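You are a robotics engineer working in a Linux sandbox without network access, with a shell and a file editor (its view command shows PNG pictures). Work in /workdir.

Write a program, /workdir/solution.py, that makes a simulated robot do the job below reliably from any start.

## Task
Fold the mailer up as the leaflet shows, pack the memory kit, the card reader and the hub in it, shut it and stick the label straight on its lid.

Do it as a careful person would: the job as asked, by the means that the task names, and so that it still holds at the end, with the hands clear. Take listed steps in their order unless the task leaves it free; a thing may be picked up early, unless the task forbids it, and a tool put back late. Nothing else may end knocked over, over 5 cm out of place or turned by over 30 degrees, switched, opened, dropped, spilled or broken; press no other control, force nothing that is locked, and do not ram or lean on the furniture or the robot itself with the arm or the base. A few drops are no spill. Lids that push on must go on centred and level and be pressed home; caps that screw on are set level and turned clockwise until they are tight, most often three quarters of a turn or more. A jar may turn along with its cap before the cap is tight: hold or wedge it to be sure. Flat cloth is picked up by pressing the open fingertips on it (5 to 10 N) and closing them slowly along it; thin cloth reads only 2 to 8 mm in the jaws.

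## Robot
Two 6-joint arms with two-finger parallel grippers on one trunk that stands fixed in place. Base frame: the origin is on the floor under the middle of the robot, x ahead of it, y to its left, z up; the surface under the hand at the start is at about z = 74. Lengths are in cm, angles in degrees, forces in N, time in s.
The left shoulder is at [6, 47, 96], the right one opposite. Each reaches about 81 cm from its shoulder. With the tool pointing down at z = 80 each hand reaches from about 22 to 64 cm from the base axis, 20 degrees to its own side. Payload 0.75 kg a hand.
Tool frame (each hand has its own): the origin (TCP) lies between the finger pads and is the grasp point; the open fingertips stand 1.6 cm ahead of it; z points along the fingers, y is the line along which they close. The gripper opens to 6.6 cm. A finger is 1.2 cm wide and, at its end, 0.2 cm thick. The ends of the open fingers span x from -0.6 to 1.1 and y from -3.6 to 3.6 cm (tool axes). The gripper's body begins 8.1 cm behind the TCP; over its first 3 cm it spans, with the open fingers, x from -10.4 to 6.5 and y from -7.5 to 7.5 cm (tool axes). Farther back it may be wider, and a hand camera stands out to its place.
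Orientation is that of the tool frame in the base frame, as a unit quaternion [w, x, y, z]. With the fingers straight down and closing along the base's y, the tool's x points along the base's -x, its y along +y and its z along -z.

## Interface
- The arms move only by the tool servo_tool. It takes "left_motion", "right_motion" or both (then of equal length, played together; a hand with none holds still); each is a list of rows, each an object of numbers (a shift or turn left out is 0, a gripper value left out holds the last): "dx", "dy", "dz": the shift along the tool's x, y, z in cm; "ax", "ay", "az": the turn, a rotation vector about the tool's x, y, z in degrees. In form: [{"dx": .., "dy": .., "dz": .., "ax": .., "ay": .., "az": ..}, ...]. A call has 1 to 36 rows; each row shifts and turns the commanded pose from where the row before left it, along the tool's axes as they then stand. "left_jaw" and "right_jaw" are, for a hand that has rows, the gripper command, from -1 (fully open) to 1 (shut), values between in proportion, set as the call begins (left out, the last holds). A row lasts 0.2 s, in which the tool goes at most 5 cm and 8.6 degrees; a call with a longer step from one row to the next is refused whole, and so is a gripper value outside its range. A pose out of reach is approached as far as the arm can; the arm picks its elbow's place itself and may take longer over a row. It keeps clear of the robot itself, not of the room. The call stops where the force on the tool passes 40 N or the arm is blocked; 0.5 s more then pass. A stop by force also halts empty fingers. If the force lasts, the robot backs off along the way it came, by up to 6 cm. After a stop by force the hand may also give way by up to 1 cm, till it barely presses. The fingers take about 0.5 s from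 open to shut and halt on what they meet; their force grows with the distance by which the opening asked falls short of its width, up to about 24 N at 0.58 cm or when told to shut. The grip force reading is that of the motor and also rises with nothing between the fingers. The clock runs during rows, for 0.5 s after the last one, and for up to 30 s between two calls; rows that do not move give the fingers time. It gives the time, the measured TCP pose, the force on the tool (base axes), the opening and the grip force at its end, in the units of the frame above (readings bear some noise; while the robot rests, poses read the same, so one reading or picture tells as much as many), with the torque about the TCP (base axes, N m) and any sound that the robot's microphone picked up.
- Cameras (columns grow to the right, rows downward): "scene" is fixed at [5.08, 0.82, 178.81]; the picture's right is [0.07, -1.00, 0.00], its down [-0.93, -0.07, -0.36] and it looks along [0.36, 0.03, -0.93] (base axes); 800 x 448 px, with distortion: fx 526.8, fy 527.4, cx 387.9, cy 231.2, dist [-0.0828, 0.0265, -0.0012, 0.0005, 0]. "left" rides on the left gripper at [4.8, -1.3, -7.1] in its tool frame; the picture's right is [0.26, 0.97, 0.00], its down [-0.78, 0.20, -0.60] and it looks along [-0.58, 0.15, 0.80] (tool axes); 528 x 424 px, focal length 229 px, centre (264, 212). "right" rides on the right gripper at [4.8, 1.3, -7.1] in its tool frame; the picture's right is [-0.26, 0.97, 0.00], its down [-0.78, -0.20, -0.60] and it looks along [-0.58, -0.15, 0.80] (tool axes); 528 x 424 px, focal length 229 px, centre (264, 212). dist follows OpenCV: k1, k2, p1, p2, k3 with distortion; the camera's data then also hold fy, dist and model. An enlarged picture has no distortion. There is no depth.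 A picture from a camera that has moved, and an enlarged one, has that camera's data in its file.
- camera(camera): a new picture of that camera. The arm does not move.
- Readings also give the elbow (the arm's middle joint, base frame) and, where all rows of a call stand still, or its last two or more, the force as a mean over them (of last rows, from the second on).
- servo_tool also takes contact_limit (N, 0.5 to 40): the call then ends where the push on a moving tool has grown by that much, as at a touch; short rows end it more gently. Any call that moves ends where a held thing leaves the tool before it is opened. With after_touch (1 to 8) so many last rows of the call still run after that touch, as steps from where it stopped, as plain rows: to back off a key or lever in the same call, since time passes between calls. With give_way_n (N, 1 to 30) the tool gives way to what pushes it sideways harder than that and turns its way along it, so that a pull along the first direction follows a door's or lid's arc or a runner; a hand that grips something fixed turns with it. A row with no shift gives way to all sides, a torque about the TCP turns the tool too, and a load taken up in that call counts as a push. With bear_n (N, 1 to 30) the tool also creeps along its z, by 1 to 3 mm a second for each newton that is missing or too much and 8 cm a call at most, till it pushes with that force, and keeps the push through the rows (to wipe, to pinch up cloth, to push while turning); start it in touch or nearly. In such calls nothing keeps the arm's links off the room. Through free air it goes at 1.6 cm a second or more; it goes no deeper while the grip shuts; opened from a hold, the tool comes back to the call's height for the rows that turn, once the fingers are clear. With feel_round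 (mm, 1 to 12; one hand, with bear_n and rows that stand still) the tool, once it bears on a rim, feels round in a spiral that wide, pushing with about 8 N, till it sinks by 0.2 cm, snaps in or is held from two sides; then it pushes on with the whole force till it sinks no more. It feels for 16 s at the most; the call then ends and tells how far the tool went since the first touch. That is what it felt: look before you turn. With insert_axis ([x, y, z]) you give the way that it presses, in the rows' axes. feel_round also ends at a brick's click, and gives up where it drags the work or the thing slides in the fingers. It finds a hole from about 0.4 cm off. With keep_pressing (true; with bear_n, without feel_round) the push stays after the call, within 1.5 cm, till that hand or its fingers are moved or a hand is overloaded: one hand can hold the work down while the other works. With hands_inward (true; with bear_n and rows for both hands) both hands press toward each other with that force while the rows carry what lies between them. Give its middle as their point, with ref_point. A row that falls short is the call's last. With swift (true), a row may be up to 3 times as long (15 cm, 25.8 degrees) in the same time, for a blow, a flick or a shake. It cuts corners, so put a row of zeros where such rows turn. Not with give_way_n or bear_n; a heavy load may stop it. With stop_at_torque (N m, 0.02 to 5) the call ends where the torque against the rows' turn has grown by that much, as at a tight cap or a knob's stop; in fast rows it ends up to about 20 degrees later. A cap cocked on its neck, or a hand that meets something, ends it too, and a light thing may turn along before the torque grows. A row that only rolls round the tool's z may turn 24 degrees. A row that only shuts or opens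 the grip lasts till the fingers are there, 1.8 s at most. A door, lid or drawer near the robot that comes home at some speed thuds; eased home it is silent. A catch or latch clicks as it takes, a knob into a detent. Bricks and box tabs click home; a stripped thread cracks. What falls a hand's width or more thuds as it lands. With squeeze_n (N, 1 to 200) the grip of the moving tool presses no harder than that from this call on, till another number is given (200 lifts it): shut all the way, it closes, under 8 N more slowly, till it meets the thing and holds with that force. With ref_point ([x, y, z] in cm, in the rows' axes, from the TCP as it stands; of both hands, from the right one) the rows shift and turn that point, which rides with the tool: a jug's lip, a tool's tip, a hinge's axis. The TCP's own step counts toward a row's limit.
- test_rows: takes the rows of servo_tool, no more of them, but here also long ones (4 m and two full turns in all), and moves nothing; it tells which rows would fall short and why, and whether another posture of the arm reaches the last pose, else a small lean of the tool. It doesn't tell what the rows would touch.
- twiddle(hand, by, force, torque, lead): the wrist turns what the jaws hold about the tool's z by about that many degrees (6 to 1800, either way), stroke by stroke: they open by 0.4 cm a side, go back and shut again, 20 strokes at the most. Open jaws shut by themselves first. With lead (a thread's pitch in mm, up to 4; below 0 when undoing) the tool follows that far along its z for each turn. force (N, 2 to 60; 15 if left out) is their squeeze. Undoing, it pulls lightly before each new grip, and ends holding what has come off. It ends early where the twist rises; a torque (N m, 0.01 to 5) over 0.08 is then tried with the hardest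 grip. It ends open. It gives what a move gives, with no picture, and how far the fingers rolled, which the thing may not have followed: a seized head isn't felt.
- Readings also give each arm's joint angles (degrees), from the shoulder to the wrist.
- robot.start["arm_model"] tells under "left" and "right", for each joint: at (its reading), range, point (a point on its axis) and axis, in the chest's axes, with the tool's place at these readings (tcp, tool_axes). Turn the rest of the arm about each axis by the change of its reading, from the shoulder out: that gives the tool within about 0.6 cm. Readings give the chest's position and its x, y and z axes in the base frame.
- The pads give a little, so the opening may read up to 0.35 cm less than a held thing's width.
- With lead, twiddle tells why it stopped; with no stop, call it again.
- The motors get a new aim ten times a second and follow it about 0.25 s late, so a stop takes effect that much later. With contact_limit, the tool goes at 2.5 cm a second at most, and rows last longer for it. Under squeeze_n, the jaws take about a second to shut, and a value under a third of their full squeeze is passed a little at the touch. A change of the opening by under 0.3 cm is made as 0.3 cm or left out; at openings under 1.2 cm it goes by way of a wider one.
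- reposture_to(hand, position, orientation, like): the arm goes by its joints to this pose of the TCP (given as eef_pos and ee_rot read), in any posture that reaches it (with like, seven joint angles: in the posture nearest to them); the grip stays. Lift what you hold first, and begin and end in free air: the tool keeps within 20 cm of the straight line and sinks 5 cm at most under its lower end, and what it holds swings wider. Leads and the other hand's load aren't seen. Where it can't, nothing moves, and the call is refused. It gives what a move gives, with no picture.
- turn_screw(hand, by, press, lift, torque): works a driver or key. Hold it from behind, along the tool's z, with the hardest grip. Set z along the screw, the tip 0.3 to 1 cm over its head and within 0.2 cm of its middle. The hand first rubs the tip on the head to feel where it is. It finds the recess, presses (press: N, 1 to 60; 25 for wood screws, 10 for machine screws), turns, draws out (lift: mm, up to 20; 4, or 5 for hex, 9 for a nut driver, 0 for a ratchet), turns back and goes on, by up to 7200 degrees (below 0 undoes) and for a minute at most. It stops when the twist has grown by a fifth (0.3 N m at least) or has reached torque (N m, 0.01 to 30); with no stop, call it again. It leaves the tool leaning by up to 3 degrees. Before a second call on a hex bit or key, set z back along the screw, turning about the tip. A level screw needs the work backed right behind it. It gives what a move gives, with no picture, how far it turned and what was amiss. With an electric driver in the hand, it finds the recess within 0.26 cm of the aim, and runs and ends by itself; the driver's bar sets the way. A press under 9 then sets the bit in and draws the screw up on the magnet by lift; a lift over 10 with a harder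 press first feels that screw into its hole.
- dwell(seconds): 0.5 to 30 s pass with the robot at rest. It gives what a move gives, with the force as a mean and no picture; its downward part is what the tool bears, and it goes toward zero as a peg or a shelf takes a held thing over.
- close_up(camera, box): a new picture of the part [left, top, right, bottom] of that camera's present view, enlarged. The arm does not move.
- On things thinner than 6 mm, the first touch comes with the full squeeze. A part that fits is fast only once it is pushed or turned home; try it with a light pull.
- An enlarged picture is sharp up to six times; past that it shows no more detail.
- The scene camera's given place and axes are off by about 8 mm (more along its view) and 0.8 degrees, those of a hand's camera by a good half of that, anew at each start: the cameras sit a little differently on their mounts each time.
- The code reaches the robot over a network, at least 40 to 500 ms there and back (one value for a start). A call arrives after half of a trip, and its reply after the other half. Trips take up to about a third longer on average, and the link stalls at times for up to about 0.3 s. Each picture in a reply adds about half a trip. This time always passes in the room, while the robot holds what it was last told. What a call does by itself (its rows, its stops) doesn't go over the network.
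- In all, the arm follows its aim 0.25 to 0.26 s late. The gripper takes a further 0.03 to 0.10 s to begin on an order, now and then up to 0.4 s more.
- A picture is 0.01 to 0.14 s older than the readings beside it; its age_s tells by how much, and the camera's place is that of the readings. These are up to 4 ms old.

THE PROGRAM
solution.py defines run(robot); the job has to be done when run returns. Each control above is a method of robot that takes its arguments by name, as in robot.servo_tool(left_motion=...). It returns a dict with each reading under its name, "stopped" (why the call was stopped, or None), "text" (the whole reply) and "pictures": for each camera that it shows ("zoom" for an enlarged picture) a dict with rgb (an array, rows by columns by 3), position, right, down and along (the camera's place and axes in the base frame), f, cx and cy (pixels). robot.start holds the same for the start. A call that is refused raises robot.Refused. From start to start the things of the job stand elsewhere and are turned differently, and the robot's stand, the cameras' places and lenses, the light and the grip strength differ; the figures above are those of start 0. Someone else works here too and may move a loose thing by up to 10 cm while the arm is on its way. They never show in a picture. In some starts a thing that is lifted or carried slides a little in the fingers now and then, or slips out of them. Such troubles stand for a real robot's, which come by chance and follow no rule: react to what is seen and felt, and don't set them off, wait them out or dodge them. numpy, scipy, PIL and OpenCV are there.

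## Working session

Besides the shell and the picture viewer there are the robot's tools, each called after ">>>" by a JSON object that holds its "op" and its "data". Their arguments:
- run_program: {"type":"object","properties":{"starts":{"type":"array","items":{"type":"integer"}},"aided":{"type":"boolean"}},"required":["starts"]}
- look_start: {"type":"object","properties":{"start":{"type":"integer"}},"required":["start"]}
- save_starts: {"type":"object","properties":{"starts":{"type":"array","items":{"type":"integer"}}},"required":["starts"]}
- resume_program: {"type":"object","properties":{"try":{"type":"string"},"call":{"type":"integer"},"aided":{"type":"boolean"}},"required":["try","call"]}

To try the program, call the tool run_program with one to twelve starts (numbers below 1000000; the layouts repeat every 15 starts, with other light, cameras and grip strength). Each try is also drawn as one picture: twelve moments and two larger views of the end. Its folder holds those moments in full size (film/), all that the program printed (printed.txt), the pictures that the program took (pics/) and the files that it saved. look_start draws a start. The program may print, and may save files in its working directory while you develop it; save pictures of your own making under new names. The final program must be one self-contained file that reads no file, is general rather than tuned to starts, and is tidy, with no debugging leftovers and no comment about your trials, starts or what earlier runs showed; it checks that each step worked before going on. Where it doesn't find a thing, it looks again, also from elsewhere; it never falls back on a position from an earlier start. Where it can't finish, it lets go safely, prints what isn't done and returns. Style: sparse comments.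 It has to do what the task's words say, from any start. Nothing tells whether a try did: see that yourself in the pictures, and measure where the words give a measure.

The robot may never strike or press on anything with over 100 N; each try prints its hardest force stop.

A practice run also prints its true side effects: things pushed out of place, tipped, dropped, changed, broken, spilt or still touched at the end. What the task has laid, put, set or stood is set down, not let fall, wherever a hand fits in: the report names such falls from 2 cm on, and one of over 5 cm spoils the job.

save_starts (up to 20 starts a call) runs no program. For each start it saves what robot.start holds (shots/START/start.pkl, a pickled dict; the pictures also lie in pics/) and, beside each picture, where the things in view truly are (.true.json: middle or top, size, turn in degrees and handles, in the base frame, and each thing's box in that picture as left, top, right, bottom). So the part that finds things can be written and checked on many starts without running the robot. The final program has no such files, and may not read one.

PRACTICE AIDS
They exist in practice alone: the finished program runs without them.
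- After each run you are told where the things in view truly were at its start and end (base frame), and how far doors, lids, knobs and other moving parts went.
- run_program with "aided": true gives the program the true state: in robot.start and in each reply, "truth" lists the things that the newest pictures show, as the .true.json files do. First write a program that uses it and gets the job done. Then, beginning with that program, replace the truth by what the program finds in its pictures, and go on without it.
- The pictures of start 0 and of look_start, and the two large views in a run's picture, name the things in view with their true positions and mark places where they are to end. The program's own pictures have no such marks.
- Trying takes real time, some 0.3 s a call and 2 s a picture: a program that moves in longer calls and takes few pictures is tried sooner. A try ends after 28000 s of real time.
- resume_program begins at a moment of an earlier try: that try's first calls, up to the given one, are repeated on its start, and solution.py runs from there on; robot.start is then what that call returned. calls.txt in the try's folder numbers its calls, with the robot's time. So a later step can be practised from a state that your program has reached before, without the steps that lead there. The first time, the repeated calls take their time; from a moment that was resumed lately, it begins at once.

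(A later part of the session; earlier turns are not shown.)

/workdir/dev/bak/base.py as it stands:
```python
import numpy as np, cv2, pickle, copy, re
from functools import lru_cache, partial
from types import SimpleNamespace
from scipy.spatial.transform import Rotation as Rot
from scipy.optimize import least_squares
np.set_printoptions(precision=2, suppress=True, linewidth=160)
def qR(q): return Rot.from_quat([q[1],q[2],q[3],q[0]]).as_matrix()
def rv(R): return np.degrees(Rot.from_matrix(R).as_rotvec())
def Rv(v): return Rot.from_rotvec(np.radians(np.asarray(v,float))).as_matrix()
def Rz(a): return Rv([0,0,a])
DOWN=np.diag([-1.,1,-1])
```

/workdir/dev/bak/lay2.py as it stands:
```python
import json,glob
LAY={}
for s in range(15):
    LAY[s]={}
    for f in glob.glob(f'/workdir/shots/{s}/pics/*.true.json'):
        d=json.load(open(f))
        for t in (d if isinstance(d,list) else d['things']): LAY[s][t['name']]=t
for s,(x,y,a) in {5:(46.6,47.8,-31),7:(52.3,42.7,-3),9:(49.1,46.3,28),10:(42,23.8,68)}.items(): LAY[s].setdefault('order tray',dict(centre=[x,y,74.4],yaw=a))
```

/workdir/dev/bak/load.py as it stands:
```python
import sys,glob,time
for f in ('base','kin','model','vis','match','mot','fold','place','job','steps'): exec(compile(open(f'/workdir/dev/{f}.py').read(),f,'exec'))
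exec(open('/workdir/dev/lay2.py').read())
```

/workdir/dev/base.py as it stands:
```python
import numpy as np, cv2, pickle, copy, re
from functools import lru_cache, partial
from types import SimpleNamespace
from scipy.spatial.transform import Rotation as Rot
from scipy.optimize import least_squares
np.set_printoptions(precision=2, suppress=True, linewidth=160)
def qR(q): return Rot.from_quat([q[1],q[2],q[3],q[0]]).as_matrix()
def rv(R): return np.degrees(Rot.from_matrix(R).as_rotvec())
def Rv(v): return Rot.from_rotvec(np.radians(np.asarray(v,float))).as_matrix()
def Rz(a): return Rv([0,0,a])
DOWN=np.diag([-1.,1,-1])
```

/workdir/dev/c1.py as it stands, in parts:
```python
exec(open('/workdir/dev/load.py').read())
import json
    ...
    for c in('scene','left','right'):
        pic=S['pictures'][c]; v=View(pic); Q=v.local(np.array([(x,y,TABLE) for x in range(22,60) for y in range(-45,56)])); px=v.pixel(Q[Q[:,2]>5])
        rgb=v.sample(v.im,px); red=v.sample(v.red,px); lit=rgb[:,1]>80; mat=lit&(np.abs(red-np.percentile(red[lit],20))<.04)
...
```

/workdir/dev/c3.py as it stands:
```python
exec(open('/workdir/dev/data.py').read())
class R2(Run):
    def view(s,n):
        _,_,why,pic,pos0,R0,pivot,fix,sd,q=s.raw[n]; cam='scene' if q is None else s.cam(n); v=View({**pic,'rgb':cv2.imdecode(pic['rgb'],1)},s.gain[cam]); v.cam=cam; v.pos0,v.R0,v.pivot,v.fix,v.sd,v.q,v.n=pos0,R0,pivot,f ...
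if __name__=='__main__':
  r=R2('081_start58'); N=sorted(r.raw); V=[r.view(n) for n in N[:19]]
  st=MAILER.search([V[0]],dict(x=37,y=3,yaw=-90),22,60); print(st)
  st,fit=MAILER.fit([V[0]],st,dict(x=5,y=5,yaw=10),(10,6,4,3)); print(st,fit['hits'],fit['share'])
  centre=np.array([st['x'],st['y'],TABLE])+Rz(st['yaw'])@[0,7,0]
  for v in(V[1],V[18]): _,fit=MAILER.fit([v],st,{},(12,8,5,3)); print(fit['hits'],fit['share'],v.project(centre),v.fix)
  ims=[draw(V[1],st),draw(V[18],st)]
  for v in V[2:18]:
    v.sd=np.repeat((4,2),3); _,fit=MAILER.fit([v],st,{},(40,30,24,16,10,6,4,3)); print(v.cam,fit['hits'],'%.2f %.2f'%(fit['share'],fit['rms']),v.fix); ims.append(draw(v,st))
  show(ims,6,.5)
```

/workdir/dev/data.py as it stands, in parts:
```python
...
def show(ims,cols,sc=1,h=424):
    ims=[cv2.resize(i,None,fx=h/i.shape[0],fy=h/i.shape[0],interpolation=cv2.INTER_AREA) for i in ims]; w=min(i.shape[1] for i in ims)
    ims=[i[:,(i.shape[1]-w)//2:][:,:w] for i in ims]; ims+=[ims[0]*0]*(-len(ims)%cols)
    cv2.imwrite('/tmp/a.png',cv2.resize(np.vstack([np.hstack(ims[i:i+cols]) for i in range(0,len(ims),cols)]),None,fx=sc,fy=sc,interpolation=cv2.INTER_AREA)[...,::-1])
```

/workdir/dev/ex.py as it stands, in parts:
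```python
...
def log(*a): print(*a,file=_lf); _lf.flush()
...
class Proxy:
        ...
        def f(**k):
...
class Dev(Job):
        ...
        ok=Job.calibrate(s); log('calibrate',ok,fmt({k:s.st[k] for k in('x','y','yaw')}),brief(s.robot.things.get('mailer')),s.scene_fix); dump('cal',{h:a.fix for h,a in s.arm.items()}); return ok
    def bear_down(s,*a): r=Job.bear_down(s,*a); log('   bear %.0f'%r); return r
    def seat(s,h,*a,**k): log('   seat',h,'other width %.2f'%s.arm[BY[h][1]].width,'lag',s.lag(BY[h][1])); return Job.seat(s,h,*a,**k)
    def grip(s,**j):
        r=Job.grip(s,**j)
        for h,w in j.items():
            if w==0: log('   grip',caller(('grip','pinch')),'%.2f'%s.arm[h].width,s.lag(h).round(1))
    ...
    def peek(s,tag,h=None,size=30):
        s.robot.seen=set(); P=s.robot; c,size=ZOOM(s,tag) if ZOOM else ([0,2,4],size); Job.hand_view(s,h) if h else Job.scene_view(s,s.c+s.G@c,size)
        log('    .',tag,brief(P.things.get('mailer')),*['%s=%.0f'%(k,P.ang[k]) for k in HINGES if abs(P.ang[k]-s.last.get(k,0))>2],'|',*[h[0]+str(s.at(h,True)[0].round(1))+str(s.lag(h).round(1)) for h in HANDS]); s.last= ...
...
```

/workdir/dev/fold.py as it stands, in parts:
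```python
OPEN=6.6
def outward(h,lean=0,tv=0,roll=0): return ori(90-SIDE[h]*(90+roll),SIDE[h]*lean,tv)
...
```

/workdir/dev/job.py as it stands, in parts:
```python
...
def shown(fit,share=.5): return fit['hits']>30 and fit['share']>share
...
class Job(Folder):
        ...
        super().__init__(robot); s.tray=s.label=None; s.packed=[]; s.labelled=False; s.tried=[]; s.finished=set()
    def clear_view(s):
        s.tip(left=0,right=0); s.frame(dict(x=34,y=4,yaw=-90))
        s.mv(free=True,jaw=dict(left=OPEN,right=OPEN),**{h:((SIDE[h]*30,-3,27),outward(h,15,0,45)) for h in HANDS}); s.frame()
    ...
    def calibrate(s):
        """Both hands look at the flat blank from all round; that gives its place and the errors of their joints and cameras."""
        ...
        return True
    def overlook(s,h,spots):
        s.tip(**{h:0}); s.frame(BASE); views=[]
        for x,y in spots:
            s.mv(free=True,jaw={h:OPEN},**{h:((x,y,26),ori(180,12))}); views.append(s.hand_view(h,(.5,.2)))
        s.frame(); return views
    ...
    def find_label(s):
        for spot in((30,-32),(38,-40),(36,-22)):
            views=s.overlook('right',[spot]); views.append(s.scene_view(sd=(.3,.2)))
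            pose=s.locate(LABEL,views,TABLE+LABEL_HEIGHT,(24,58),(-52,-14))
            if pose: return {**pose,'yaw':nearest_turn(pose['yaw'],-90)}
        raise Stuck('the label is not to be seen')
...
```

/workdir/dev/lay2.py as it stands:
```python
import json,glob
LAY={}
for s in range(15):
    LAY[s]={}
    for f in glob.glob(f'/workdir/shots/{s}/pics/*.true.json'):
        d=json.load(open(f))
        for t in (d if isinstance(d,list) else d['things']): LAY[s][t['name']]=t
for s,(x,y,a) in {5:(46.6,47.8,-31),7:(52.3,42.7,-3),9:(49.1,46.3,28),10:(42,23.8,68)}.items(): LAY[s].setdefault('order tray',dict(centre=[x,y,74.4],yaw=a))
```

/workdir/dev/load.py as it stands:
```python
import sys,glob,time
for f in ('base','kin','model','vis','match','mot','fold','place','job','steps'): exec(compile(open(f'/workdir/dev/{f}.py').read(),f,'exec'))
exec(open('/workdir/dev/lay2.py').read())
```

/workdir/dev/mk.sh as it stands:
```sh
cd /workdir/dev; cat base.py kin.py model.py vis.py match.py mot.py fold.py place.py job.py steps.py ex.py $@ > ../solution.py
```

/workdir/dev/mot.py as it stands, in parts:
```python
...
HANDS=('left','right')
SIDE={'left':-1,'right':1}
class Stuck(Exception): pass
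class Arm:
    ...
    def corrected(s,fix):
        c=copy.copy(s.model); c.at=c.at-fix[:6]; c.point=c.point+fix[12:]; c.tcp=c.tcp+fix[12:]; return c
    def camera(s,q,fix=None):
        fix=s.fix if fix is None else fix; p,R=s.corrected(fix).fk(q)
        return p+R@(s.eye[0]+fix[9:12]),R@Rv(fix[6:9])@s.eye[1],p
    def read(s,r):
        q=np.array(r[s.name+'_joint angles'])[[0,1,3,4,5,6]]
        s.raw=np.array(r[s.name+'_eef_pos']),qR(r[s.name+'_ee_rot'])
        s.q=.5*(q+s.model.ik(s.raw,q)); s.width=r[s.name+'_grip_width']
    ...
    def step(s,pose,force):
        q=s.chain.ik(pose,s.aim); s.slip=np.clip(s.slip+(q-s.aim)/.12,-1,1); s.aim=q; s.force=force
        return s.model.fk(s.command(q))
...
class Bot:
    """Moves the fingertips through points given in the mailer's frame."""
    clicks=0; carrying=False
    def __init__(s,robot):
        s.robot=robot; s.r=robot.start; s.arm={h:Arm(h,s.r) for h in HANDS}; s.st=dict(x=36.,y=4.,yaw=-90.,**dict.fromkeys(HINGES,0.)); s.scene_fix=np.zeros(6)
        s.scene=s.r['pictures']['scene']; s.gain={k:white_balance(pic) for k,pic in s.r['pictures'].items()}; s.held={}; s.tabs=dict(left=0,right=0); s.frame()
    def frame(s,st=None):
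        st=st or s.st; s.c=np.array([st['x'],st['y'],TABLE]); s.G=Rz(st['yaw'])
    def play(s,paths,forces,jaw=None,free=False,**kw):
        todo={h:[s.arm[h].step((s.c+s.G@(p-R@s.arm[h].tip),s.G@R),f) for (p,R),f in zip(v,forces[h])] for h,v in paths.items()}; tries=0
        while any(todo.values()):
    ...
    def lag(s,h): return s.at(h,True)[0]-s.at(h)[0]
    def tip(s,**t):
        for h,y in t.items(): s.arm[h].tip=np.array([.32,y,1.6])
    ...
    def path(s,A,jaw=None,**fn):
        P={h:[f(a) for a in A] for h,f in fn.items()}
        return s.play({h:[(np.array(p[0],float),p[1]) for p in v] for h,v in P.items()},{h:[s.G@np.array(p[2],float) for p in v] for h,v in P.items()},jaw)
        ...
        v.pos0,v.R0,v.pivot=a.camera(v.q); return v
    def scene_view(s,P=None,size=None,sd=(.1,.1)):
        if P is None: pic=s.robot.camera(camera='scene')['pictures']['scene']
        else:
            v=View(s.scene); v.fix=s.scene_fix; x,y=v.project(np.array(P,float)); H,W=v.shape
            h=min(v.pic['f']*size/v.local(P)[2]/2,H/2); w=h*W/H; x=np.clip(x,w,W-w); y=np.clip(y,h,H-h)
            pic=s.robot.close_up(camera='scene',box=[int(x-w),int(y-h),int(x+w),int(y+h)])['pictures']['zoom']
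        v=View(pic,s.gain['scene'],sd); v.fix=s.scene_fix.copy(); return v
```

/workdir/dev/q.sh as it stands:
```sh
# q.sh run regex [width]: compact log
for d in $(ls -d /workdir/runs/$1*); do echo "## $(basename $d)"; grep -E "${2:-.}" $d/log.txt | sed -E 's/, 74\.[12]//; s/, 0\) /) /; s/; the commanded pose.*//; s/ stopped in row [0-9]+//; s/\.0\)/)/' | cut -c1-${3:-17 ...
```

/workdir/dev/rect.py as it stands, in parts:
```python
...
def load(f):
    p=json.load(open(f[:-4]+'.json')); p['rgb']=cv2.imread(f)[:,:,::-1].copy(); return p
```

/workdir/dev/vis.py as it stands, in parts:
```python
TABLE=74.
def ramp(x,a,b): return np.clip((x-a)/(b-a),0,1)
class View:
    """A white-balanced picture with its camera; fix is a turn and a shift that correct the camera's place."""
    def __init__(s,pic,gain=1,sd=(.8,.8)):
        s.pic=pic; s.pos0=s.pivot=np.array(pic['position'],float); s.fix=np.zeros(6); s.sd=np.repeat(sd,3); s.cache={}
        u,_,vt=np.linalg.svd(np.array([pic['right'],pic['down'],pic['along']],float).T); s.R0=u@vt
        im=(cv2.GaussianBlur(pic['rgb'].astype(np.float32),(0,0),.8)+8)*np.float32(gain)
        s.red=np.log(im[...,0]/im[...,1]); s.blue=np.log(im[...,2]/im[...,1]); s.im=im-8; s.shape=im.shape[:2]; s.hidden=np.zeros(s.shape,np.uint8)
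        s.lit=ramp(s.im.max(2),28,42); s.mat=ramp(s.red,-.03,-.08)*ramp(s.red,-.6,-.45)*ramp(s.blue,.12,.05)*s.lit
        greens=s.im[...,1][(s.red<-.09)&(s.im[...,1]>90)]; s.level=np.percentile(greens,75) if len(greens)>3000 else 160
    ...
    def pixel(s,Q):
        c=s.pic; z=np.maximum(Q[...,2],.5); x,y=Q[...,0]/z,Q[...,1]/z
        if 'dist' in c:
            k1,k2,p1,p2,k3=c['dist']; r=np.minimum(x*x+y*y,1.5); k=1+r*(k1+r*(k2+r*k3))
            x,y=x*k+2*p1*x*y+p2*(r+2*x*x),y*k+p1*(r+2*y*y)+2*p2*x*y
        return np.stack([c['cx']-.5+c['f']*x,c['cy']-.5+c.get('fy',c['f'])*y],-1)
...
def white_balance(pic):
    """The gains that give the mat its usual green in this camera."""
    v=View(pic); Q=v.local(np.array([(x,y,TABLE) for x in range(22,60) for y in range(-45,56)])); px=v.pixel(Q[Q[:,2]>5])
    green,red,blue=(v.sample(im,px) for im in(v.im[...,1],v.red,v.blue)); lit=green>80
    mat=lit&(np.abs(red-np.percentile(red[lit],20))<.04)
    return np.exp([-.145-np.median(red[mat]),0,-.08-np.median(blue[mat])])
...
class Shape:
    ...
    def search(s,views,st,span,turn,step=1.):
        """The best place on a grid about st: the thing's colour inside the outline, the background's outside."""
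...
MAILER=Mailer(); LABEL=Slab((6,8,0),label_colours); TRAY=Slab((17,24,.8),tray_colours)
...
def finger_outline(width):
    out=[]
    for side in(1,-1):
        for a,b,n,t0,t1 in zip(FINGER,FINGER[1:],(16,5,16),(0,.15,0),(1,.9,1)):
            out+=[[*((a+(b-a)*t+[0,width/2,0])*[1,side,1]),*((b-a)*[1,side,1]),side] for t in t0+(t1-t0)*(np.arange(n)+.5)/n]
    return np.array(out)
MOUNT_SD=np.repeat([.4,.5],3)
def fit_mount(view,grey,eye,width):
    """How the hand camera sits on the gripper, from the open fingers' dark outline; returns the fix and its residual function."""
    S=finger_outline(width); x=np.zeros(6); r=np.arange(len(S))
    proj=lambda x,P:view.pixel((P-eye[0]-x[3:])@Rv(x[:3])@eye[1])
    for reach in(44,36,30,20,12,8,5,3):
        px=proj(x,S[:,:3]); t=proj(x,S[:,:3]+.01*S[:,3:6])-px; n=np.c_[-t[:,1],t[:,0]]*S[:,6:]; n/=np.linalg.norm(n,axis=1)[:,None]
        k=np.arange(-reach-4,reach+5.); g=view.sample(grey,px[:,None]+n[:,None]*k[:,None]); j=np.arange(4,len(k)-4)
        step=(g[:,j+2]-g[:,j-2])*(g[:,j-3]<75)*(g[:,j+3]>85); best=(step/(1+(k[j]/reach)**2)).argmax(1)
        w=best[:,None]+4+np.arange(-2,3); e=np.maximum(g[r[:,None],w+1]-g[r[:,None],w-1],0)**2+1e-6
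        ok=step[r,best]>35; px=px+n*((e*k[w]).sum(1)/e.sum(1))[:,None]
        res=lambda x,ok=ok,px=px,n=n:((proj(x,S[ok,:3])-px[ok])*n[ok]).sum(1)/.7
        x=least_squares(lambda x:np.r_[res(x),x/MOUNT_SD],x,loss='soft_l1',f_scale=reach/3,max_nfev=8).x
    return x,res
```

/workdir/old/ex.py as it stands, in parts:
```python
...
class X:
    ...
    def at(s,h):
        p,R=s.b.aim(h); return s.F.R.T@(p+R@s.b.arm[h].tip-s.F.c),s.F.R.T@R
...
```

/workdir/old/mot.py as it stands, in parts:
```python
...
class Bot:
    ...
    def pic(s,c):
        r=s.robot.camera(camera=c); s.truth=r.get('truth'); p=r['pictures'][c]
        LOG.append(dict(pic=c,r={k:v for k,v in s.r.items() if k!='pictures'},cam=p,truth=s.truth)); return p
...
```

View /tmp/a.png

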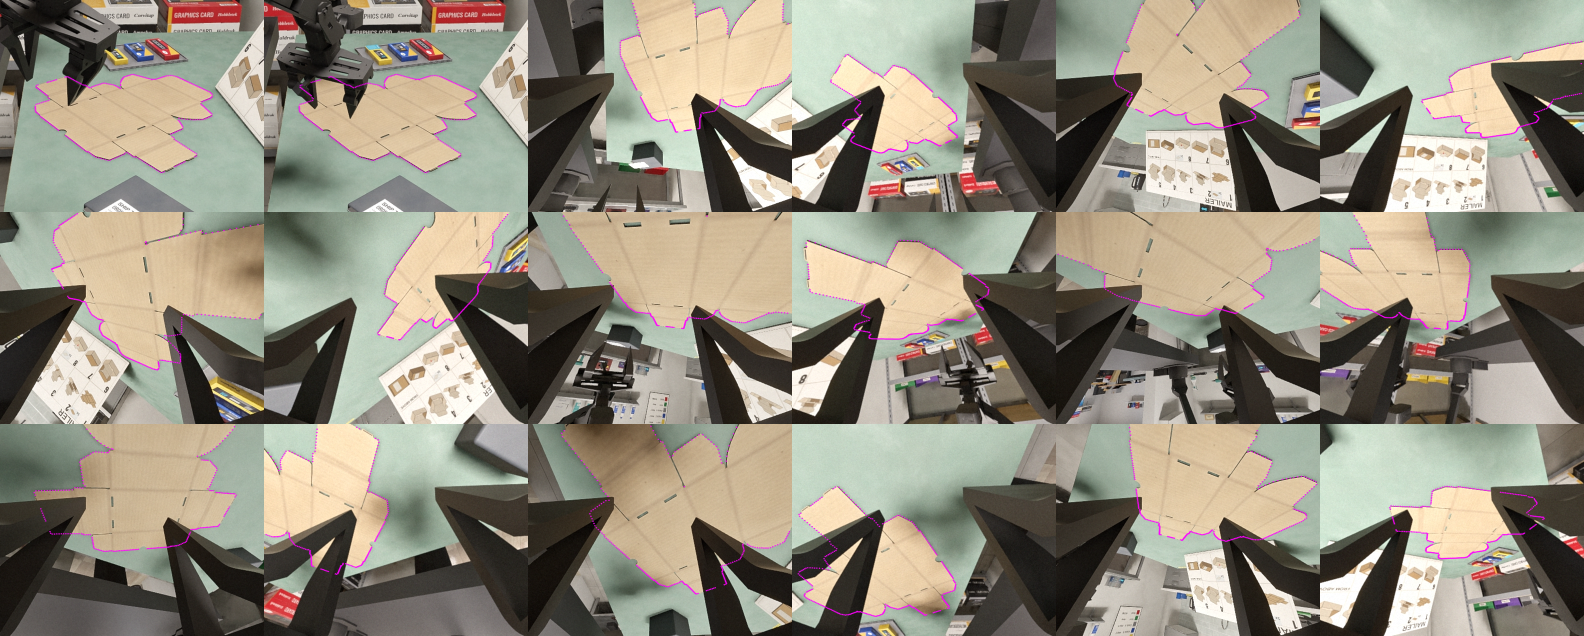

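>>> {"op": "save_starts", "data": {"starts": [45,57,58]}}

```text
shots/45: start.pkl, pics/000_scene.true.json, pics/000_right.true.json, pics/000_left.true.json
shots/57: start.pkl, pics/000_scene.true.json, pics/000_right.true.json, pics/000_left.true.json
shots/58: start.pkl, pics/000_scene.true.json, pics/000_right.true.json, pics/000_left.true.json
```

```bash
cd /workdir/dev; cat > c4.py <<'E'
exec(open('/workdir/dev/c3.py').read().split("if __name__")[0])
name=sys.argv[1]; r=R2(name); N=sorted(r.raw); n=int(name.split('start')[1]); S=pickle.load(open('/workdir/shots/%d/start.pkl'%n,'rb'))
class J(Job):
    def mv(s,**k): pass
    def hand_view(s,h): return r.view(N.pop(0))
    def scene_view(s,*a,**k): return r.view(N.pop(0))
j=J(SimpleNamespace(start=S))
fm=fit_mount
def fit_mount(v,grey,*a):
    x,res=fm(v,grey,*a); print('mount',x,len(res(x)),np.std(res(x))); G.append(np.dstack([np.uint8(grey)]*3)); return x,res
G=[]
ls=least_squares
def least_squares(f,x,**k):
    o=ls(f,x,**k)
    if len(x)>6: print(len(o.fun),o.cost,o.x)
    return o
print(j.calibrate()); show(G,2)
E
python c4.py 081_start58
```

```text
mount [-0.14  0.29 -0.17 -0.2   0.49  0.49] 74 0.16852604407655736
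mount [ -0.27 -38.72   0.47   2.98  -0.14   4.13] 32 2.414310654442854
1625 325.3265309335257 [ 42.65  14.44 -56.86  -0.01  -0.23   0.23   0.06  -3.25   2.16  -0.15   0.3   -0.19  -0.2    0.49   0.49  -0.     0.    -0.18   0.     0.     0.     0.
   0.     0.    -0.28 -39.54   0.55   3.    -0.13   4.23   0.     0.     0.  ]
1626 323.7201958603373 [ 42.65  14.44 -56.86  -0.01  -0.23   0.23   0.06  -3.25   2.17  -0.15   0.3   -0.19  -0.2    0.49   0.49  -0.     0.    -0.18   0.     0.     0.     0.
   0.     0.    -0.28 -39.54   0.55   3.    -0.13   4.23   0.     0.     0.  ]
1626 323.65705580262977 [ 42.65  14.44 -56.86  -0.01  -0.23   0.23   0.06  -3.25   2.17  -0.15   0.3   -0.19  -0.2    0.49   0.49  -0.     0.    -0.18   0.     0.     0.     0.
   0.     0.    -0.28 -39.54   0.55   3.    -0.13   4.23   0.     0.     0.  ]
False
```

View /tmp/a.png

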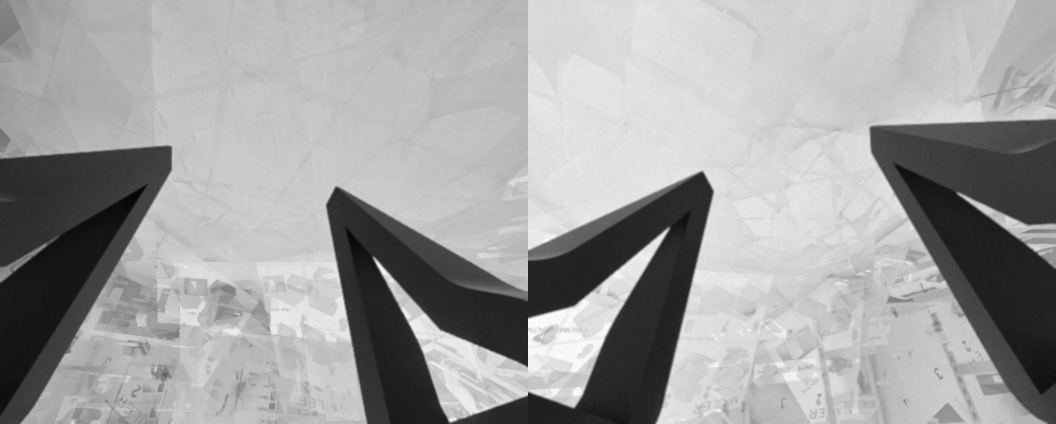

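```bash
cd /workdir/dev; cp *.py bak/ ; python - <<'E'
import re
v=open('vis.py').read()
v=v.replace("""        im=(cv2.GaussianBlur(pic['rgb'].astype(np.float32),(0,0),.8)+8)*np.float32(gain)
""","""        raw=cv2.GaussianBlur(pic['rgb'].astype(np.float32),(0,0),.8); im=(raw+8)*np.float32(gain)
        clipped=ramp(raw[...,0],244,251)*ramp(im[...,1]-im[...,2],14,26); im[...,0]=np.maximum(im[...,0],1.1*im[...,1]*clipped)
""")
v=v.replace("lit=green>80\n","lit=(green>80)&(green<248)\n")
v=v.replace("""    S=finger_outline(width); x=np.zeros(6); r=np.arange(len(S))
""","""    S=finger_outline(width); x=np.zeros(6); r=np.arange(len(S)); grey=np.float32(grey/np.percentile(grey,70))
""").replace("(g[:,j-3]<75)*(g[:,j+3]>85)","(g[:,j-3]<.58)*(g[:,j+3]>.62)").replace("ok=step[r,best]>35;","ok=step[r,best]>.18;").replace("g[r[:,None],w-1],0)**2+1e-6\n        ok","g[r[:,None],w-1],0)**2+1e-9\n        ok")
open('vis.py','w').write(v)
j=open('job.py').read()
a=j.index("    def clear_view(s):"); b=j.index("    def overlook(s")
j=j[:a]+'''    def look_round(s,poses):
        views={h:[] for h in HANDS}; s.tip(left=0,right=0)
        for u,v,z,lean,tv,roll in poses:
            s.mv(free=True,jaw=dict(left=OPEN,right=OPEN),**{h:((SIDE[h]*u,v,z),outward(h,lean,tv,roll)) for h in HANDS})
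            for h in HANDS: views[h].append(s.hand_view(h))
        return views
    def find_blank(s):
        for x,y in((36,4),(40,16),(34,-8)):
            s.frame(dict(x=x,y=y,yaw=-90)); views=sum(s.look_round([(16,0,25,5,0,0)]).values(),[s.scene_view()])
            for v in views: v.sd=np.repeat(.8,6)
            st,fit=max((MAILER.fit([v],MAILER.search([v],dict(x=37,y=3,yaw=-90),22,60),dict(x=5,y=5,yaw=10),(16,10,6,4,3)) for v in views),key=lambda f:f[1]['hits'])
            if fit['hits']>120: return st
        raise Stuck('the mailer is not to be seen')
    def calibrate(s):
        """Both hands look at the flat blank from all round; that gives its place and the errors of their joints and cameras."""
        st=s.find_blank(); s.frame(dict(x=35,y=st['y']*.6,yaw=-90)); views=s.look_round(ROUND); fingers={}; edges=[]; fixes=[]
        for k,h in enumerate(HANDS):
            a=s.arm[h]; grey=np.percentile([v.im[...,1] for v in views[h]],75,axis=0)
            mount,fingers[h]=fit_mount(views[h][0],grey,a.eye,a.width); fixes.append(np.r_[np.zeros(6),mount,0,0,0])
            for v in views[h]:
                v.pos0,v.R0,v.pivot=a.camera(v.q,fixes[k]); v.sd=np.repeat((4,2),3)
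                _,fit=MAILER.fit([v],MAILER.search([v],st,6,9),{},(30,24,16,10,6,4,3))
                if shown(fit,.35) and fit['rms']<1.3: edges.append((k,v,*fit['found'][0][1:]))
        if min(sum(e[0]==k for e in edges) for k in(0,1))<5: return False
        x=np.r_[st['x'],st['y'],st['yaw'],np.ravel(fixes)]; x0=np.r_[x[:3],np.zeros(30)]
        sd=np.r_[3,3,3,np.tile(np.r_[.7,.7,.7,3,3,3,MOUNT_SD,.3,.3,.3],2)]
        def errors(x):
            for k,v,p,px,n,noise in edges:
                c,R,_=s.arm[HANDS[k]].camera(v.q,x[3+15*k:18+15*k]); yield ((v.pixel((p@Rz(x[2]).T+[x[0],x[1],TABLE]-c)@R)-px)*n).sum(1)/noise/2
        def residual(x): return np.concatenate([(x-x0)/sd,*(2*fingers[h](x[9+15*k:15+15*k]) for k,h in enumerate(HANDS)),*errors(x)])
        x=least_squares(residual,x,loss='soft_l1',x_scale=sd,max_nfev=30).x; s.worst=max(np.abs(e).mean() for e in errors(x))
        if s.worst>3: return False
        for k,h in enumerate(HANDS): a=s.arm[h]; a.fix=x[3+15*k:18+15*k].copy(); a.chain=a.corrected(a.fix)
        s.st.update(zip(('x','y','yaw'),x)); s.frame(); scene=s.scene_view(s.c+s.G@[0,7,0],48); scene.sd=np.repeat(.8,6)
        if shown(MAILER.fit([scene],s.st,{},(30,20,12,8,5,3))[1],.25): s.scene_fix=scene.fix; s.scene_sd=.1,.1
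        return True
'''+j[b:]
j=j.replace("BY={","ROUND=(16,-2,20,5,0,0),(15,-4,14,10,-15,60),(14,-2,11,30,-15,95),(13,4,10.5,30,0,10),(15,9,13,25,10,-45),(17,9,16,5,-5,-70),(17,2,10.5,-5,0,-15),(16,-2,14,20,-10,35)\nBY={")
j=j.replace("views.append(s.scene_view(sd=(.3,.2)))","views.append(s.scene_view()); views[-1].sd+=.2")
open('job.py','w').write(j)
m=open('mot.py').read()
m=m.replace("def scene_view(s,P=None,size=None,sd=(.1,.1)):","def scene_view(s,P=None,size=None):").replace("s.gain['scene'],sd)","s.gain['scene'],s.scene_sd)").replace("clicks=0; carrying=False","clicks=0; carrying=False; scene_sd=.8,.8")
open('mot.py','w').write(m)
E
cat > c4.py <<'E'
exec(open('/workdir/dev/c3.py').read().split("if __name__")[0])
fm=fit_mount
def fit_mount(v,grey,*a):
    x,res=fm(v,grey,*a); print('(%d %.2f)'%(len(res(x)),np.std(res(x))),end=' '); return x,res
for d in sum((sorted(glob.glob('/workdir/runs/%s*'%a)) for a in sys.argv[1:]),[]):
    name=d.split('/')[-1]; r=R2(name); N=sorted(r.raw); n=int(name.split('start')[1])
    if len(N)<19 or not os.path.exists('/workdir/shots/%d'%n): continue
    S=pickle.load(open('/workdir/shots/%d/start.pkl'%n,'rb')); Hn=[N[2],N[3]]+N[2:18]; Sn=[N[0],N[18]]
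    class J(Job):
        def mv(s,**k): pass
        def hand_view(s,h): return r.view(Hn.pop(0))
        def scene_view(s,*a,**k): return r.view(Sn.pop(0))
        def find_blank(s): st=Job.find_blank(s); print(name,np.array(list(st.values())),end=' '); return st
    j=J(SimpleNamespace(start=S)); t=time.time(); ok=j.calibrate(); old=[x for x in r.all if x[0]=='cal'][0][1]
    print(ok,'%.2f'%j.worst,np.array([j.st[k] for k in('x','y','yaw')]),j.scene_sd,'%.0fs'%(time.time()-t),[np.abs(j.arm[h].fix-old[h]).max().round(2) for h in HANDS])
E
python c4.py 081_start58 079_start10 07[0-8]*start[0-9] | head -30
```

```text
081_start58 [ 42.43  14.58 -56.64] (74 0.17) (74 0.22) True 0.59 [ 42.14  13.94 -57.57] (0.1, 0.1) 4s [np.float64(0.73), np.float64(39.96)]
079_start10 [ 33.77 -12.9  -65.86] (74 0.17) (74 0.16) True 0.78 [ 33.   -12.89 -66.02] (0.1, 0.1) 4s [np.float64(0.02), np.float64(0.11)]
```

>>> {"op": "save_starts", "data": {"starts": [15,16,19,20,23,47,48,51,52,54,56,59]}}

```text
shots/15: start.pkl, pics/000_scene.true.json, pics/000_right.true.json, pics/000_left.true.json
shots/16: start.pkl, pics/000_scene.true.json, pics/000_right.true.json, pics/000_left.true.json
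shots/19: start.pkl, pics/000_scene.true.json, pics/000_right.true.json, pics/000_left.true.json
shots/20: start.pkl, pics/000_scene.true.json, pics/000_right.true.json, pics/000_left.true.json
shots/23: start.pkl, pics/000_scene.true.json, pics/000_right.true.json, pics/000_left.true.json
shots/47: start.pkl, pics/000_scene.true.json, pics/000_right.true.json, pics/000_left.true.json
shots/48: start.pkl, pics/000_scene.true.json, pics/000_right.true.json, pics/000_left.true.json
shots/51: start.pkl, pics/000_scene.true.json, pics/000_right.true.json, pics/000_left.true.json
shots/52: start.pkl, pics/000_scene.true.json, pics/000_right.true.json, pics/000_left.true.json
shots/54: start.pkl, pics/000_scene.true.json, pics/000_right.true.json, pics/000_left.true.json
shots/56: start.pkl, pics/000_scene.true.json, pics/000_right.true.json, pics/000_left.true.json
shots/59: start.pkl, pics/000_scene.true.json, pics/000_right.true.json, pics/000_left.true.json
```

```bash
cd /workdir/dev; python c4.py 079 081 | sed 's/np.float64//g'; cat > c5.py <<'E'
exec(open('/workdir/dev/load.py').read())
import json
bad=0;H=[]
for n in list(range(15))+list(range(60,120)):
    S=pickle.load(open('/workdir/shots/%d/start.pkl'%n,'rb')); out=[]
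    T=[t for c in('scene','right') for t in json.load(open('/workdir/shots/%d/pics/000_%s.true.json'%(n,c)))['things'] if t['name']=='mailer'][0]
    for c in('scene','right'):
        pic=S['pictures'][c]; v=View(pic,white_balance(pic)); st,fit=MAILER.fit([v],MAILER.search([v],dict(x=37,y=3,yaw=-90),22,60),dict(x=5,y=5,yaw=10),(16,10,6,4,3))
        out.append((fit['hits'],round(np.hypot(st['x']-T['centre'][0],st['y']-T['centre'][1]),1),round(st['yaw']-T['yaw'])))
    if max(o[1] for o in out)>3.5 or min(o[0] for o in out)<120: print(n,str(out).replace('np.float64',''))
E
python c5.py
```

```text
079_start10 [ 33.77 -12.9  -65.86] (74 0.17) (74 0.16) True 0.78 [ 33.   -12.89 -66.02] (0.1, 0.1) 5s [(0.02), (0.11)]
079_start15 [ 32.69   8.73 -71.18] (74 0.21) (74 0.17) True 0.48 [ 33.31   8.61 -71.87] (0.1, 0.1) 4s [(0.0), (0.0)]
079_start16 [  37.95    7.6  -112.38] (74 0.15) (74 0.20) True 0.63 [  36.79    7.83 -112.54] (0.1, 0.1) 4s [(0.0), (0.03)]
079_start19 [ 38.43  14.8  -62.1 ] (74 0.19) (74 0.18) True 0.56 [ 37.47  14.12 -62.41] (0.1, 0.1) 4s [(0.0), (0.0)]
079_start20 [  34.03    6.81 -129.16] (74 0.15) (74 0.17) True 0.41 [  33.75    8.49 -128.99] (0.1, 0.1) 4s [(0.09), (0.03)]
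079_start23 [  37.41   -8.12 -109.  ] (74 0.17) (74 0.17) True 0.99 [  37.41   -8.94 -108.95] (0.1, 0.1) 4s [(0.0), (0.0)]
081_start47 [ 33.2   -0.31 -94.09] (74 0.15) (74 0.20) True 0.57 [ 32.64   0.15 -94.68] (0.1, 0.1) 5s [(0.1), (0.32)]
081_start48 [ 36.15  10.89 -87.82] (74 0.16) (74 0.16) True 0.49 [ 35.45  11.52 -87.18] (0.1, 0.1) 3s [(0.04), (0.01)]
081_start51 [ 31.75  13.55 -87.74] (74 0.20) (74 0.15) True 0.53 [ 32.41  14.65 -87.07] (0.1, 0.1) 5s [(0.01), (0.0)]
081_start52 [ 35.29  14.81 -90.04] (74 0.17) (74 0.15) True 0.43 [ 35.81  15.36 -89.55] (0.1, 0.1) 4s [(0.0), (0.0)]
081_start54 [ 36.06   0.74 -61.92] (74 0.21) (74 0.19) True 0.42 [ 37.32   2.23 -61.18] (0.1, 0.1) 4s [(0.01), (0.0)]
081_start56 [ 36.69  -2.95 -86.57] (74 0.18) (74 0.14) True 0.46 [ 38.67  -1.86 -87.83] (0.1, 0.1) 4s [(0.01), (0.02)]
081_start58 [ 42.43  14.58 -56.64] (74 0.17) (74 0.22) True 0.59 [ 42.14  13.94 -57.57] (0.1, 0.1) 4s [(0.73), (39.96)]
081_start59 [  32.98   -0.96 -113.13] (74 0.14) (74 0.18) True 0.77 [  33.25    0.74 -116.74] (0.1, 0.1) 4s [(0.07), (0.25)]
0 [(270, (1.5), 0), (106, (1.3), 3)]
75 [(288, (0.6), 0), (118, (0.8), 3)]
105 [(283, (0.3), -1), (91, (1.7), 3)]
```

```bash
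cd /workdir/dev; sed -i 's/if s.worst>3: return False/if s.worst>2.5: return False/' job.py; sh q.sh 081_start54 '^==|^  [a-z!]|bear|grip|seat' 210 | head -60; sh q.sh 081_start59 '^==|^  [a-z!]|bear|grip|seat' 210 | head -62
```

```text
## 081_start54
  work t54 (37.5, 1.9, -61) d(-0.2 0.3 -0.2)
== 1 [0] raising the front wall call 42 t54
  position t72 (39.8, 1.3, -83) d(-0.3 0.4 -0.5)
  front_wall t98 (40.0, 1.4, -84) d(-0.3 0.4 -0.1) front=5
== 2 [0] raising the front wall call 74 t98
   bear 146
  front_wall t128 (40.1, 1.4, -85) d(-0.1 0.3 0.2) front=78 earFR=-1 earFL=-1
== 3 [1] raising the back wall call 92 t128
   grip carry 0.27 [-0.   0.5 -0. ]
  position t151 (33.1, 10.6, -94) d(-0.3 0.3 0.2) front=(78)
  back_wall t180 (32.9, 10.6, -93) d(-0.2 0.4 -0.1) back=-0 lid=(18)
== 4 [1] raising the back wall call 134 t180
   grip raise_lid 0.22 [-0.3 -0.2 -0.2]
   bear 165
  back_wall t239 (33.2, 10.6, -91) d(-0.2 0.3 -0.2) back=(90) lid=(-37) earBR=(-40) earBL=-40
== 5 [2] folding the left front ear in call 177 t239
   grip carry 0.27 [-0.1  0.4  0.1]
  position t260 (37.1, 1.7, -90) d(-0.2 0.4 0.2) front=(78)
  fold_ear t295 (37.1, 1.7, -90) d(-0.2 0.4 0.2) front=62 back=86 lid=-37 earBR=-40 earFL=89
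== 6 [3] folding the left back ear in call 210 t295
  fold_ear t326 (37.1, 1.7, -90) d(-0.2 0.4 0.3) back=81 earBL=88
== 7 [4] folding the right front ear in call 223 t326
  fold_ear t365 (37.2, 1.8, -90) d(-0.1 0.4 -0.2) front=62 earFR=94
== 8 [5] folding the right back ear in call 242 t365
   grip carry 0.24 [-0.   0.6  0.2]
  position t391 (33.2, 1.6, -89) d(-0.2 0.4 -0.1) front=(78)
  fold_ear t428 (33.3, 1.4, -89) d(-0.2 0.4 -0.1) front=78 back=71 earBR=85
== 9 [6] squaring the walls call 279 t428
   grip square_walls 0.41 [-0.1 -0.1 -0.1]
   grip square_walls 0.46 [-0.2 -0.2 -0.1]
  square_walls t477 (33.3, 1.4, -90) d(-0.2 0.4 0.4) front=78 back=90 earFR=91
== 10 [7] locking the left side wall call 310 t477
  side_wall t515 (33.2, 1.5, -90) d(-0.3 0.4 0.3) innerL=13
== 11 [6] squaring the walls call 333 t515
   grip square_walls 0.43 [-0.1 -0.  -0.1]
   grip square_walls 0.43 [-0.1 -0.  -0.1]
  square_walls t562 (33.1, 1.4, -90) d(-0.2 0.4 -0.3) front=78 back=90
== 12 [7] locking the left side wall call 364 t562
  side_wall t599 (33.1, 1.4, -90) d(-0.2 0.5 -0.2) outerL=(32) topL=1(-3) innerL=15(19) earBL=88(80)
== 13 [6] squaring the walls call 385 t599
   grip square_walls 0.43 [-0.  0. -0.]
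   grip square_walls 0.43 [-0.1 -0.1 -0.1]
  square_walls t646 (33.0, 1.3, -91) d(-0.2 0.4 0.5) front=78 back=90 outerL=31
== 14 [7] locking the left side wall call 416 t646
  !! 430 roll_side (left hand): the held thing left the tool
   grip roll_side 0.89 [0.1 0.4 0.8]
   seat left other width 0.00 lag [ 0.01 -0.42 -0.19]
  roll_side t731 (32.7, 1.6, -91) d(-0.1 0.4 0.3) front=(78) back=(90) earFR=80 outerL=52 topL=42(58) innerL=69(51) earFL=89 earBL=88
== 15 [6] squaring the walls call 469 t731
   grip square_walls 0.43 [-0.2  0.1  0.1]
   grip square_walls 0.43 [-0.2  0.   0.1]
  square_walls t776 (32.7, 1.6, -91) d(-0.2 0.3 -0.2) front=78 back=90 earFR=91(82) topL=42(58) innerL=69(52)
== 16 [7] locking the left side wall call 497 t776
   grip roll_side 0.86 [ 0.2 -0.1  0.1]
   seat left other width 0.00 lag [-0.23 -0.41 -0.19]
  roll_side t854 (32.3, 1.9, -92) d(-0.1 0.4 0.1) front=(79) back=(90) earFR=79 outerL=52 topL=42(56) innerL=72(57) earFL=89 earBL=88
== 17 [6] squaring the walls call 551 t854
   grip square_walls 0.41 [-0.1 -0.  -0.1]
   grip square_walls 0.43 [-0.2 -0.1  0.1]
## 081_start59
  work t66 (33.7, -0.5, -118) d(-0.6 1.2 1.2)
== 1 [0] raising the front wall call 42 t66
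  position t89 (39.6, 1.2, -100) d(-0.6 1.2 0.5)
  front_wall t119 (39.7, 1.2, -101) d(-0.5 1.3 0.8) front=3
== 2 [0] raising the front wall call 74 t119
  front_wall t142 (39.7, 1.2, -101) d(-0.5 1.3 0.5) front=8
== 3 [0] raising the front wall call 88 t142
   bear 148
  front_wall t176 (39.8, 1.3, -102) d(-0.4 1.2 0.9) front=76 earFR=-5 earFL=-5
== 4 [1] raising the back wall call 105 t176
   grip carry 0.26 [-0.1  0.3  0.1]
  position t202 (33.5, -2.2, -98) d(-0.6 1.1 0.4) front=(76)
  back_wall t237 (33.6, -2.3, -98) d(-0.5 1.1 0.6) back=-0 lid=(21)
== 5 [1] raising the back wall call 147 t237
   grip raise_lid 0.20 [ 0.4 -0.  -0.2]
   bear 164
  back_wall t305 (33.7, -2.2, -100) d(-0.4 1.1 1.1) back=(91) lid=(-36) earBR=-40 earBL=(-41)
== 6 [2] folding the left front ear in call 190 t305
  fold_ear t351 (33.8, -2.3, -99) d(-0.4 1.1 0.5) front=60 back=85 lid=-36 earFL=95(91)
== 7 [3] folding the left back ear in call 206 t351
  fold_ear t385 (33.8, -2.3, -99) d(-0.5 1.1 0.5) back=81 earBL=90
== 8 [4] folding the right front ear in call 219 t385
   grip carry 0.26 [-0.1  1.   0.6]
  position t416 (36.4, 4.7, -91) d(-0.6 1.1 0.9) front=(76)
  fold_ear t457 (36.5, 4.6, -91) d(-0.6 1.2 0.8) front=60 earFR=91
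== 9 [5] folding the right back ear in call 255 t457
  fold_ear t491 (36.4, 4.7, -91) d(-0.5 1.1 0.8) back=66 earBR=89
== 10 [6] squaring the walls call 268 t491
   grip square_walls 0.38 [-0.2 -0.1 -0. ]
   grip square_walls 0.49 [-0.  -0.3 -0.2]
  square_walls t550 (36.5, 4.8, -90) d(-0.5 1.1 0.5) front=77 back=91
== 11 [7] locking the left side wall call 299 t550
  side_wall t596 (36.5, 4.8, -90) d(-0.7 1.1 0.6) innerL=12
== 12 [6] squaring the walls call 323 t596
   grip square_walls 0.38 [-0.2 -0.2  0.1]
   grip square_walls 0.43 [-0.1 -0.3 -0.2]
  square_walls t651 (36.4, 4.7, -90) d(-0.6 1.1 0.7) front=77 back=91
== 13 [7] locking the left side wall call 354 t651
  side_wall t693 (36.4, 4.9, -90) d(-0.6 1.1 0.7) outerL=(33) topL=1(-3) innerL=14(17)
== 14 [6] squaring the walls call 375 t693
   grip square_walls 0.41 [-0.2  0.1  0. ]
   grip square_walls 0.43 [-0.2 -0.1 -0.1]
  square_walls t748 (36.3, 4.7, -91) d(-0.5 1.2 1.0) front=77 back=91 outerL=32
== 15 [7] locking the left side wall call 406 t748
  !! 419 roll_side (left hand): the held thing left the tool
  !! 425 roll_side (left hand): the held thing left the tool
  !! 427 roll_side (left hand): the held thing left the tool
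   grip roll_side 0.87 [0.2 0.4 1. ]
   seat left other width 0.00 lag [ 0.13 -0.41 -0.19]
  roll_side t846 (36.1, 4.7, -91) d(-0.6 1.2 0.7) front=(77) back=(91) earFR=81 outerL=52 topL=38 innerL=70 earFL=95(91) earBL=90
== 16 [6] squaring the walls call 460 t846
   grip square_walls 0.41 [-0.1  0.   0. ]
   grip square_walls 0.43 [-0.2 -0.  -0.1]
  square_walls t901 (35.9, 4.6, -92) d(-0.4 1.1 0.7) front=77 back=91 earFR=91(84)
== 17 [7] locking the left side wall call 488 t901
  !! 510 roll_side (left hand): the held thing left the tool
   grip roll_side 0.87 [ 0.1 -0.1  0.5]
   seat left other width 0.00 lag [ 0.02 -0.21 -0.19]
  roll_side t992 (35.9, 4.9, -92) d(-0.6 1.2 0.9) front=77 back=(91) earFR=78 outerL=52 topL=38 innerL=73 earFL=95(89) earBL=90
== 18 [6] squaring the walls call 540 t992
   grip square_walls 0.41 [-0.1 -0.1 -0.1]
```

```bash
cd /workdir/dev; for d in ../runs/07[5-9]* ../runs/081*; do echo "$(basename $d) $(grep -A1 'bear' $d/log.txt | grep -B1 -E '^  front_wall' | sed -E 's/.*(bear [0-9]+).*/\1/; s/.*\) (front=[0-9()]+).*/\1/' | tr '\n' ' ') | $(grep -A1 'bear' $d/log.txt | grep -B1 -E '^  back_wall' | sed -E 's/.*(bear [0-9]+).*/\1/; s/.*\) (back=[0-9()]+).*/\1/' | tr '\n' ' ')"; done | grep bear; grep -n "bear_down" *_066.py job_042.py bak/fold.py | cut -c1-220
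```

```text
079_start10 bear 144 front=86  | bear 165 back=(91) 
079_start15 bear 144 front=86  | bear 164 back=(90) 
079_start16 bear 142 front=83  | bear 163 back=(90) 
079_start19 bear 144 front=85  | 
079_start20 bear 143 front=85  | bear 164 back=(89) 
079_start23 bear 146 front=84  | bear 163 back=(90) 
081_start47 bear 139 front=82  | bear 165 back=(90) 
081_start48 bear 145 front=82  | bear 164 back=(90) 
081_start51 bear 143 front=83  | bear 164 back=(86) 
081_start52 bear 145 front=84  | bear 164 back=(90) 
081_start54 bear 146 front=78  | bear 165 back=(90) 
081_start56 bear 140 front=83  | bear 166 back=(89) 
081_start59 bear 148 front=76  | bear 164 back=(91) 
job_066.py:54:    def bear_down(s,h,arc,angle,goal):
job_066.py:73:            s.bear_down(h,arc,lambda p,R:180-np.degrees(np.arcsin(np.clip((p[2]-.3)/5.6,0,1))),160); ask(s,'over','front')
job_066.py:113:        s.bear_down(h,arc,lambda p,R:180-np.degrees(np.arcsin(np.clip((p[2]-.15-4.73*np.hypot(R[0,1],R[1,1]))/6.46,0,1))),160); ask(s,'over','back','lid')
bak/fold.py:34:    def bear_down(s,h,arc,angle,goal):
bak/fold.py:55:            reached=s.bear_down(h,arc,lambda p,R:180-np.degrees(np.arcsin(np.clip((p[2]-.3)/5.6,0,1))),145)
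bak/fold.py:97:        s.bear_down(h,arc,lambda p,R:180-np.degrees(np.arcsin(np.clip((p[2]-.15-4.73*np.hypot(R[0,1],R[1,1]))/6.46,0,1))),160)
```

```bash
cd /workdir/dev; python - <<'E'
e=open('ex.py').read()
e=e.replace("""    def bear_down(s,*a): r=Job.bear_down(s,*a); log('   bear %.0f'%r); return r
""","""    def bear_down(s,*a):
        r=Job.bear_down(s,*a); log('   bear %.0f'%r,s.at(a[0],True)[0].round(1),s.lag(a[0]).round(1),np.round(s.r[a[0]+'_force']))
        if 'bear' in WATCH: s.peek('bear')
        return r
""")
open('ex.py','w').write(e)
E
cat > cfg.py <<'E'
ORACLE=False; RESUME=['081_start54','081_start59']; MORE=1; WATCH=('front_wall','bear'); EVERY=7
ZOOM=lambda s,t:([-2,-3,3],18)
E
sh mk.sh cfg.py
```

```text
(no output)
```

>>> {"op": "resume_program", "data": {"try": "081_start54", "call": 74, "aided": true}}

```text
start 54: the program ran to its end; ended at 148 s after 34 calls; force stops 0; side effects: post mailer is still touched; post mailer back is still touched; picture: runs/087_start54/film.png
truly, at the start (base frame, cm): mailer middle [37.5, 1.9, 74.1], turned -61.0 degrees; memory kit middle [53.1, 40.0, 75.2], turned -151.0 degrees; mailer inside top [37.9, 2.1, 74.3], turned -61.0 degrees; card reader middle [49.4, 46.7, 75.2], turned -151.0 degrees; hub middle [45.7, 53.3, 75.2], turned -151.0 degrees; label middle [40.6, -34.0, 81.5], turned -92.0 degrees; mailer front wall middle [30.0, -2.3, 74.1], turned to 0.0 degrees (shut 90.0, open 0.0); mailer right front ear middle [35.6, -12.2, 74.1], turned to -0.0 degrees (shut 90.0, open 0.0); mailer right outer wall middle [43.6, -9.1, 74.1], turned to -0.0 degrees (shut 90.0, open 0.0); mailer back wall middle [45.1, 6.1, 74.1], turned to -0.0 degrees (shut 90.0, open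 0.0); mailer left front ear middle [24.6, 7.8, 74.1], turned to -0.0 degrees (shut 90.0, open 0.0); mailer left outer wall middle [31.5, 12.9, 74.1], turned to -0.0 degrees (shut 90.0, open 0.0); mailer right wall top middle [45.4, -12.3, 74.1], turned to 0.0 degrees (shut 90.0, open 0.0); mailer right back ear middle [50.5, -4.0, 74.1], turned to 0.0 degrees (shut 90.0, open 0.0); mailer left back ear middle [39.5, 16.0, 74.1], turned to 0.0 degrees (shut 90.0, open 0.0); mailer left wall top middle [29.7, 16.1, 74.1], turned to 0.0 degrees (shut 90.0, open 0.0)
truly, at the end (base frame, cm): mailer middle [40.2, 1.4, 74.1], turned -85.0 degrees; memory kit middle [53.1, 40.0, 75.2], turned -151.0 degrees; mailer inside top [40.6, 1.5, 74.3], turned -85.0 degrees; card reader middle [49.4, 46.7, 75.2], turned -151.0 degrees; hub middle [45.7, 53.3, 75.2], turned -151.0 degrees; label middle [40.6, -34.0, 81.5], turned -92.0 degrees; mailer back wall middle [48.8, 2.2, 74.1], turned to -0.0 degrees (shut 90.0, open 0.0); mailer right back ear middle [49.7, -9.2, 74.2], turned to 0.0 degrees (shut 90.0, open 0.0); mailer front wall middle [34.5, 0.9, 77.4], turned to 83.7 degrees (shut 90.0, open 0.0); mailer lid middle [57.3, 2.9, 74.2], turned to 0.0 degrees (shut 90.0, open 0.0); mailer right outer wall middle [41.3, -11.1, 74.2], turned to 0.0 degrees (shut 90.0, open 0.0); mailer left back ear middle [47.7, 13.5, 74.2], turned to 0.1 degrees (shut 90.0, open 0.0); mailer right lid wing middle [58.2, -7.6, 74.2], turned to 0.0 degrees (shut 90.0, open 0.0); mailer right front ear middle [35.5, -10.4, 77.2], turned to -0.9 degrees (shut 90.0, open 0.0); mailer left front ear middle [33.4, 12.2, 77.2], turned to -0.9 degrees (shut 90.0, open 0.0); mailer left outer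 wall middle [39.1, 14.0, 74.2], turned to 0.1 degrees (shut 90.0, open 0.0)
truly, parts that move: mailer front wall turns from 90 (shut) to 0 (open) degrees: 0 at the start, 0 to 142.1 on the way, 83.7 at the end; mailer right front ear turns from 90 (shut) to 0 (open) degrees: -0 at the start, -14.7 to -0 on the way, -0.9 at the end; mailer right outer wall turns from 90 (shut) to 0 (open) degrees: -0 at the start, -0 to -0 on the way, 0 at the end; mailer back wall turns from 90 (shut) to 0 (open) degrees: -0 at the start, -0 to 0.2 on the way, -0 at the end; mailer left front ear turns from 90 (shut) to 0 (open) degrees: -0 at the start, -14.7 to -0 on the way, -0.9 at the end; mailer left outer wall turns from 90 (shut) to 0 (open) degrees: -0 at the start, -0 to 0.1 on the way, 0.1 at the end; mailer right wall top turns from 90 (shut) to 0 (open) degrees: 0 at the start, 0 to 0.1 on the way, 0.1 at the end; mailer right back ear turns from 90 (shut) to 0 (open) degrees: 0 at the start, 0 to 0 on the way, 0 at the end
```

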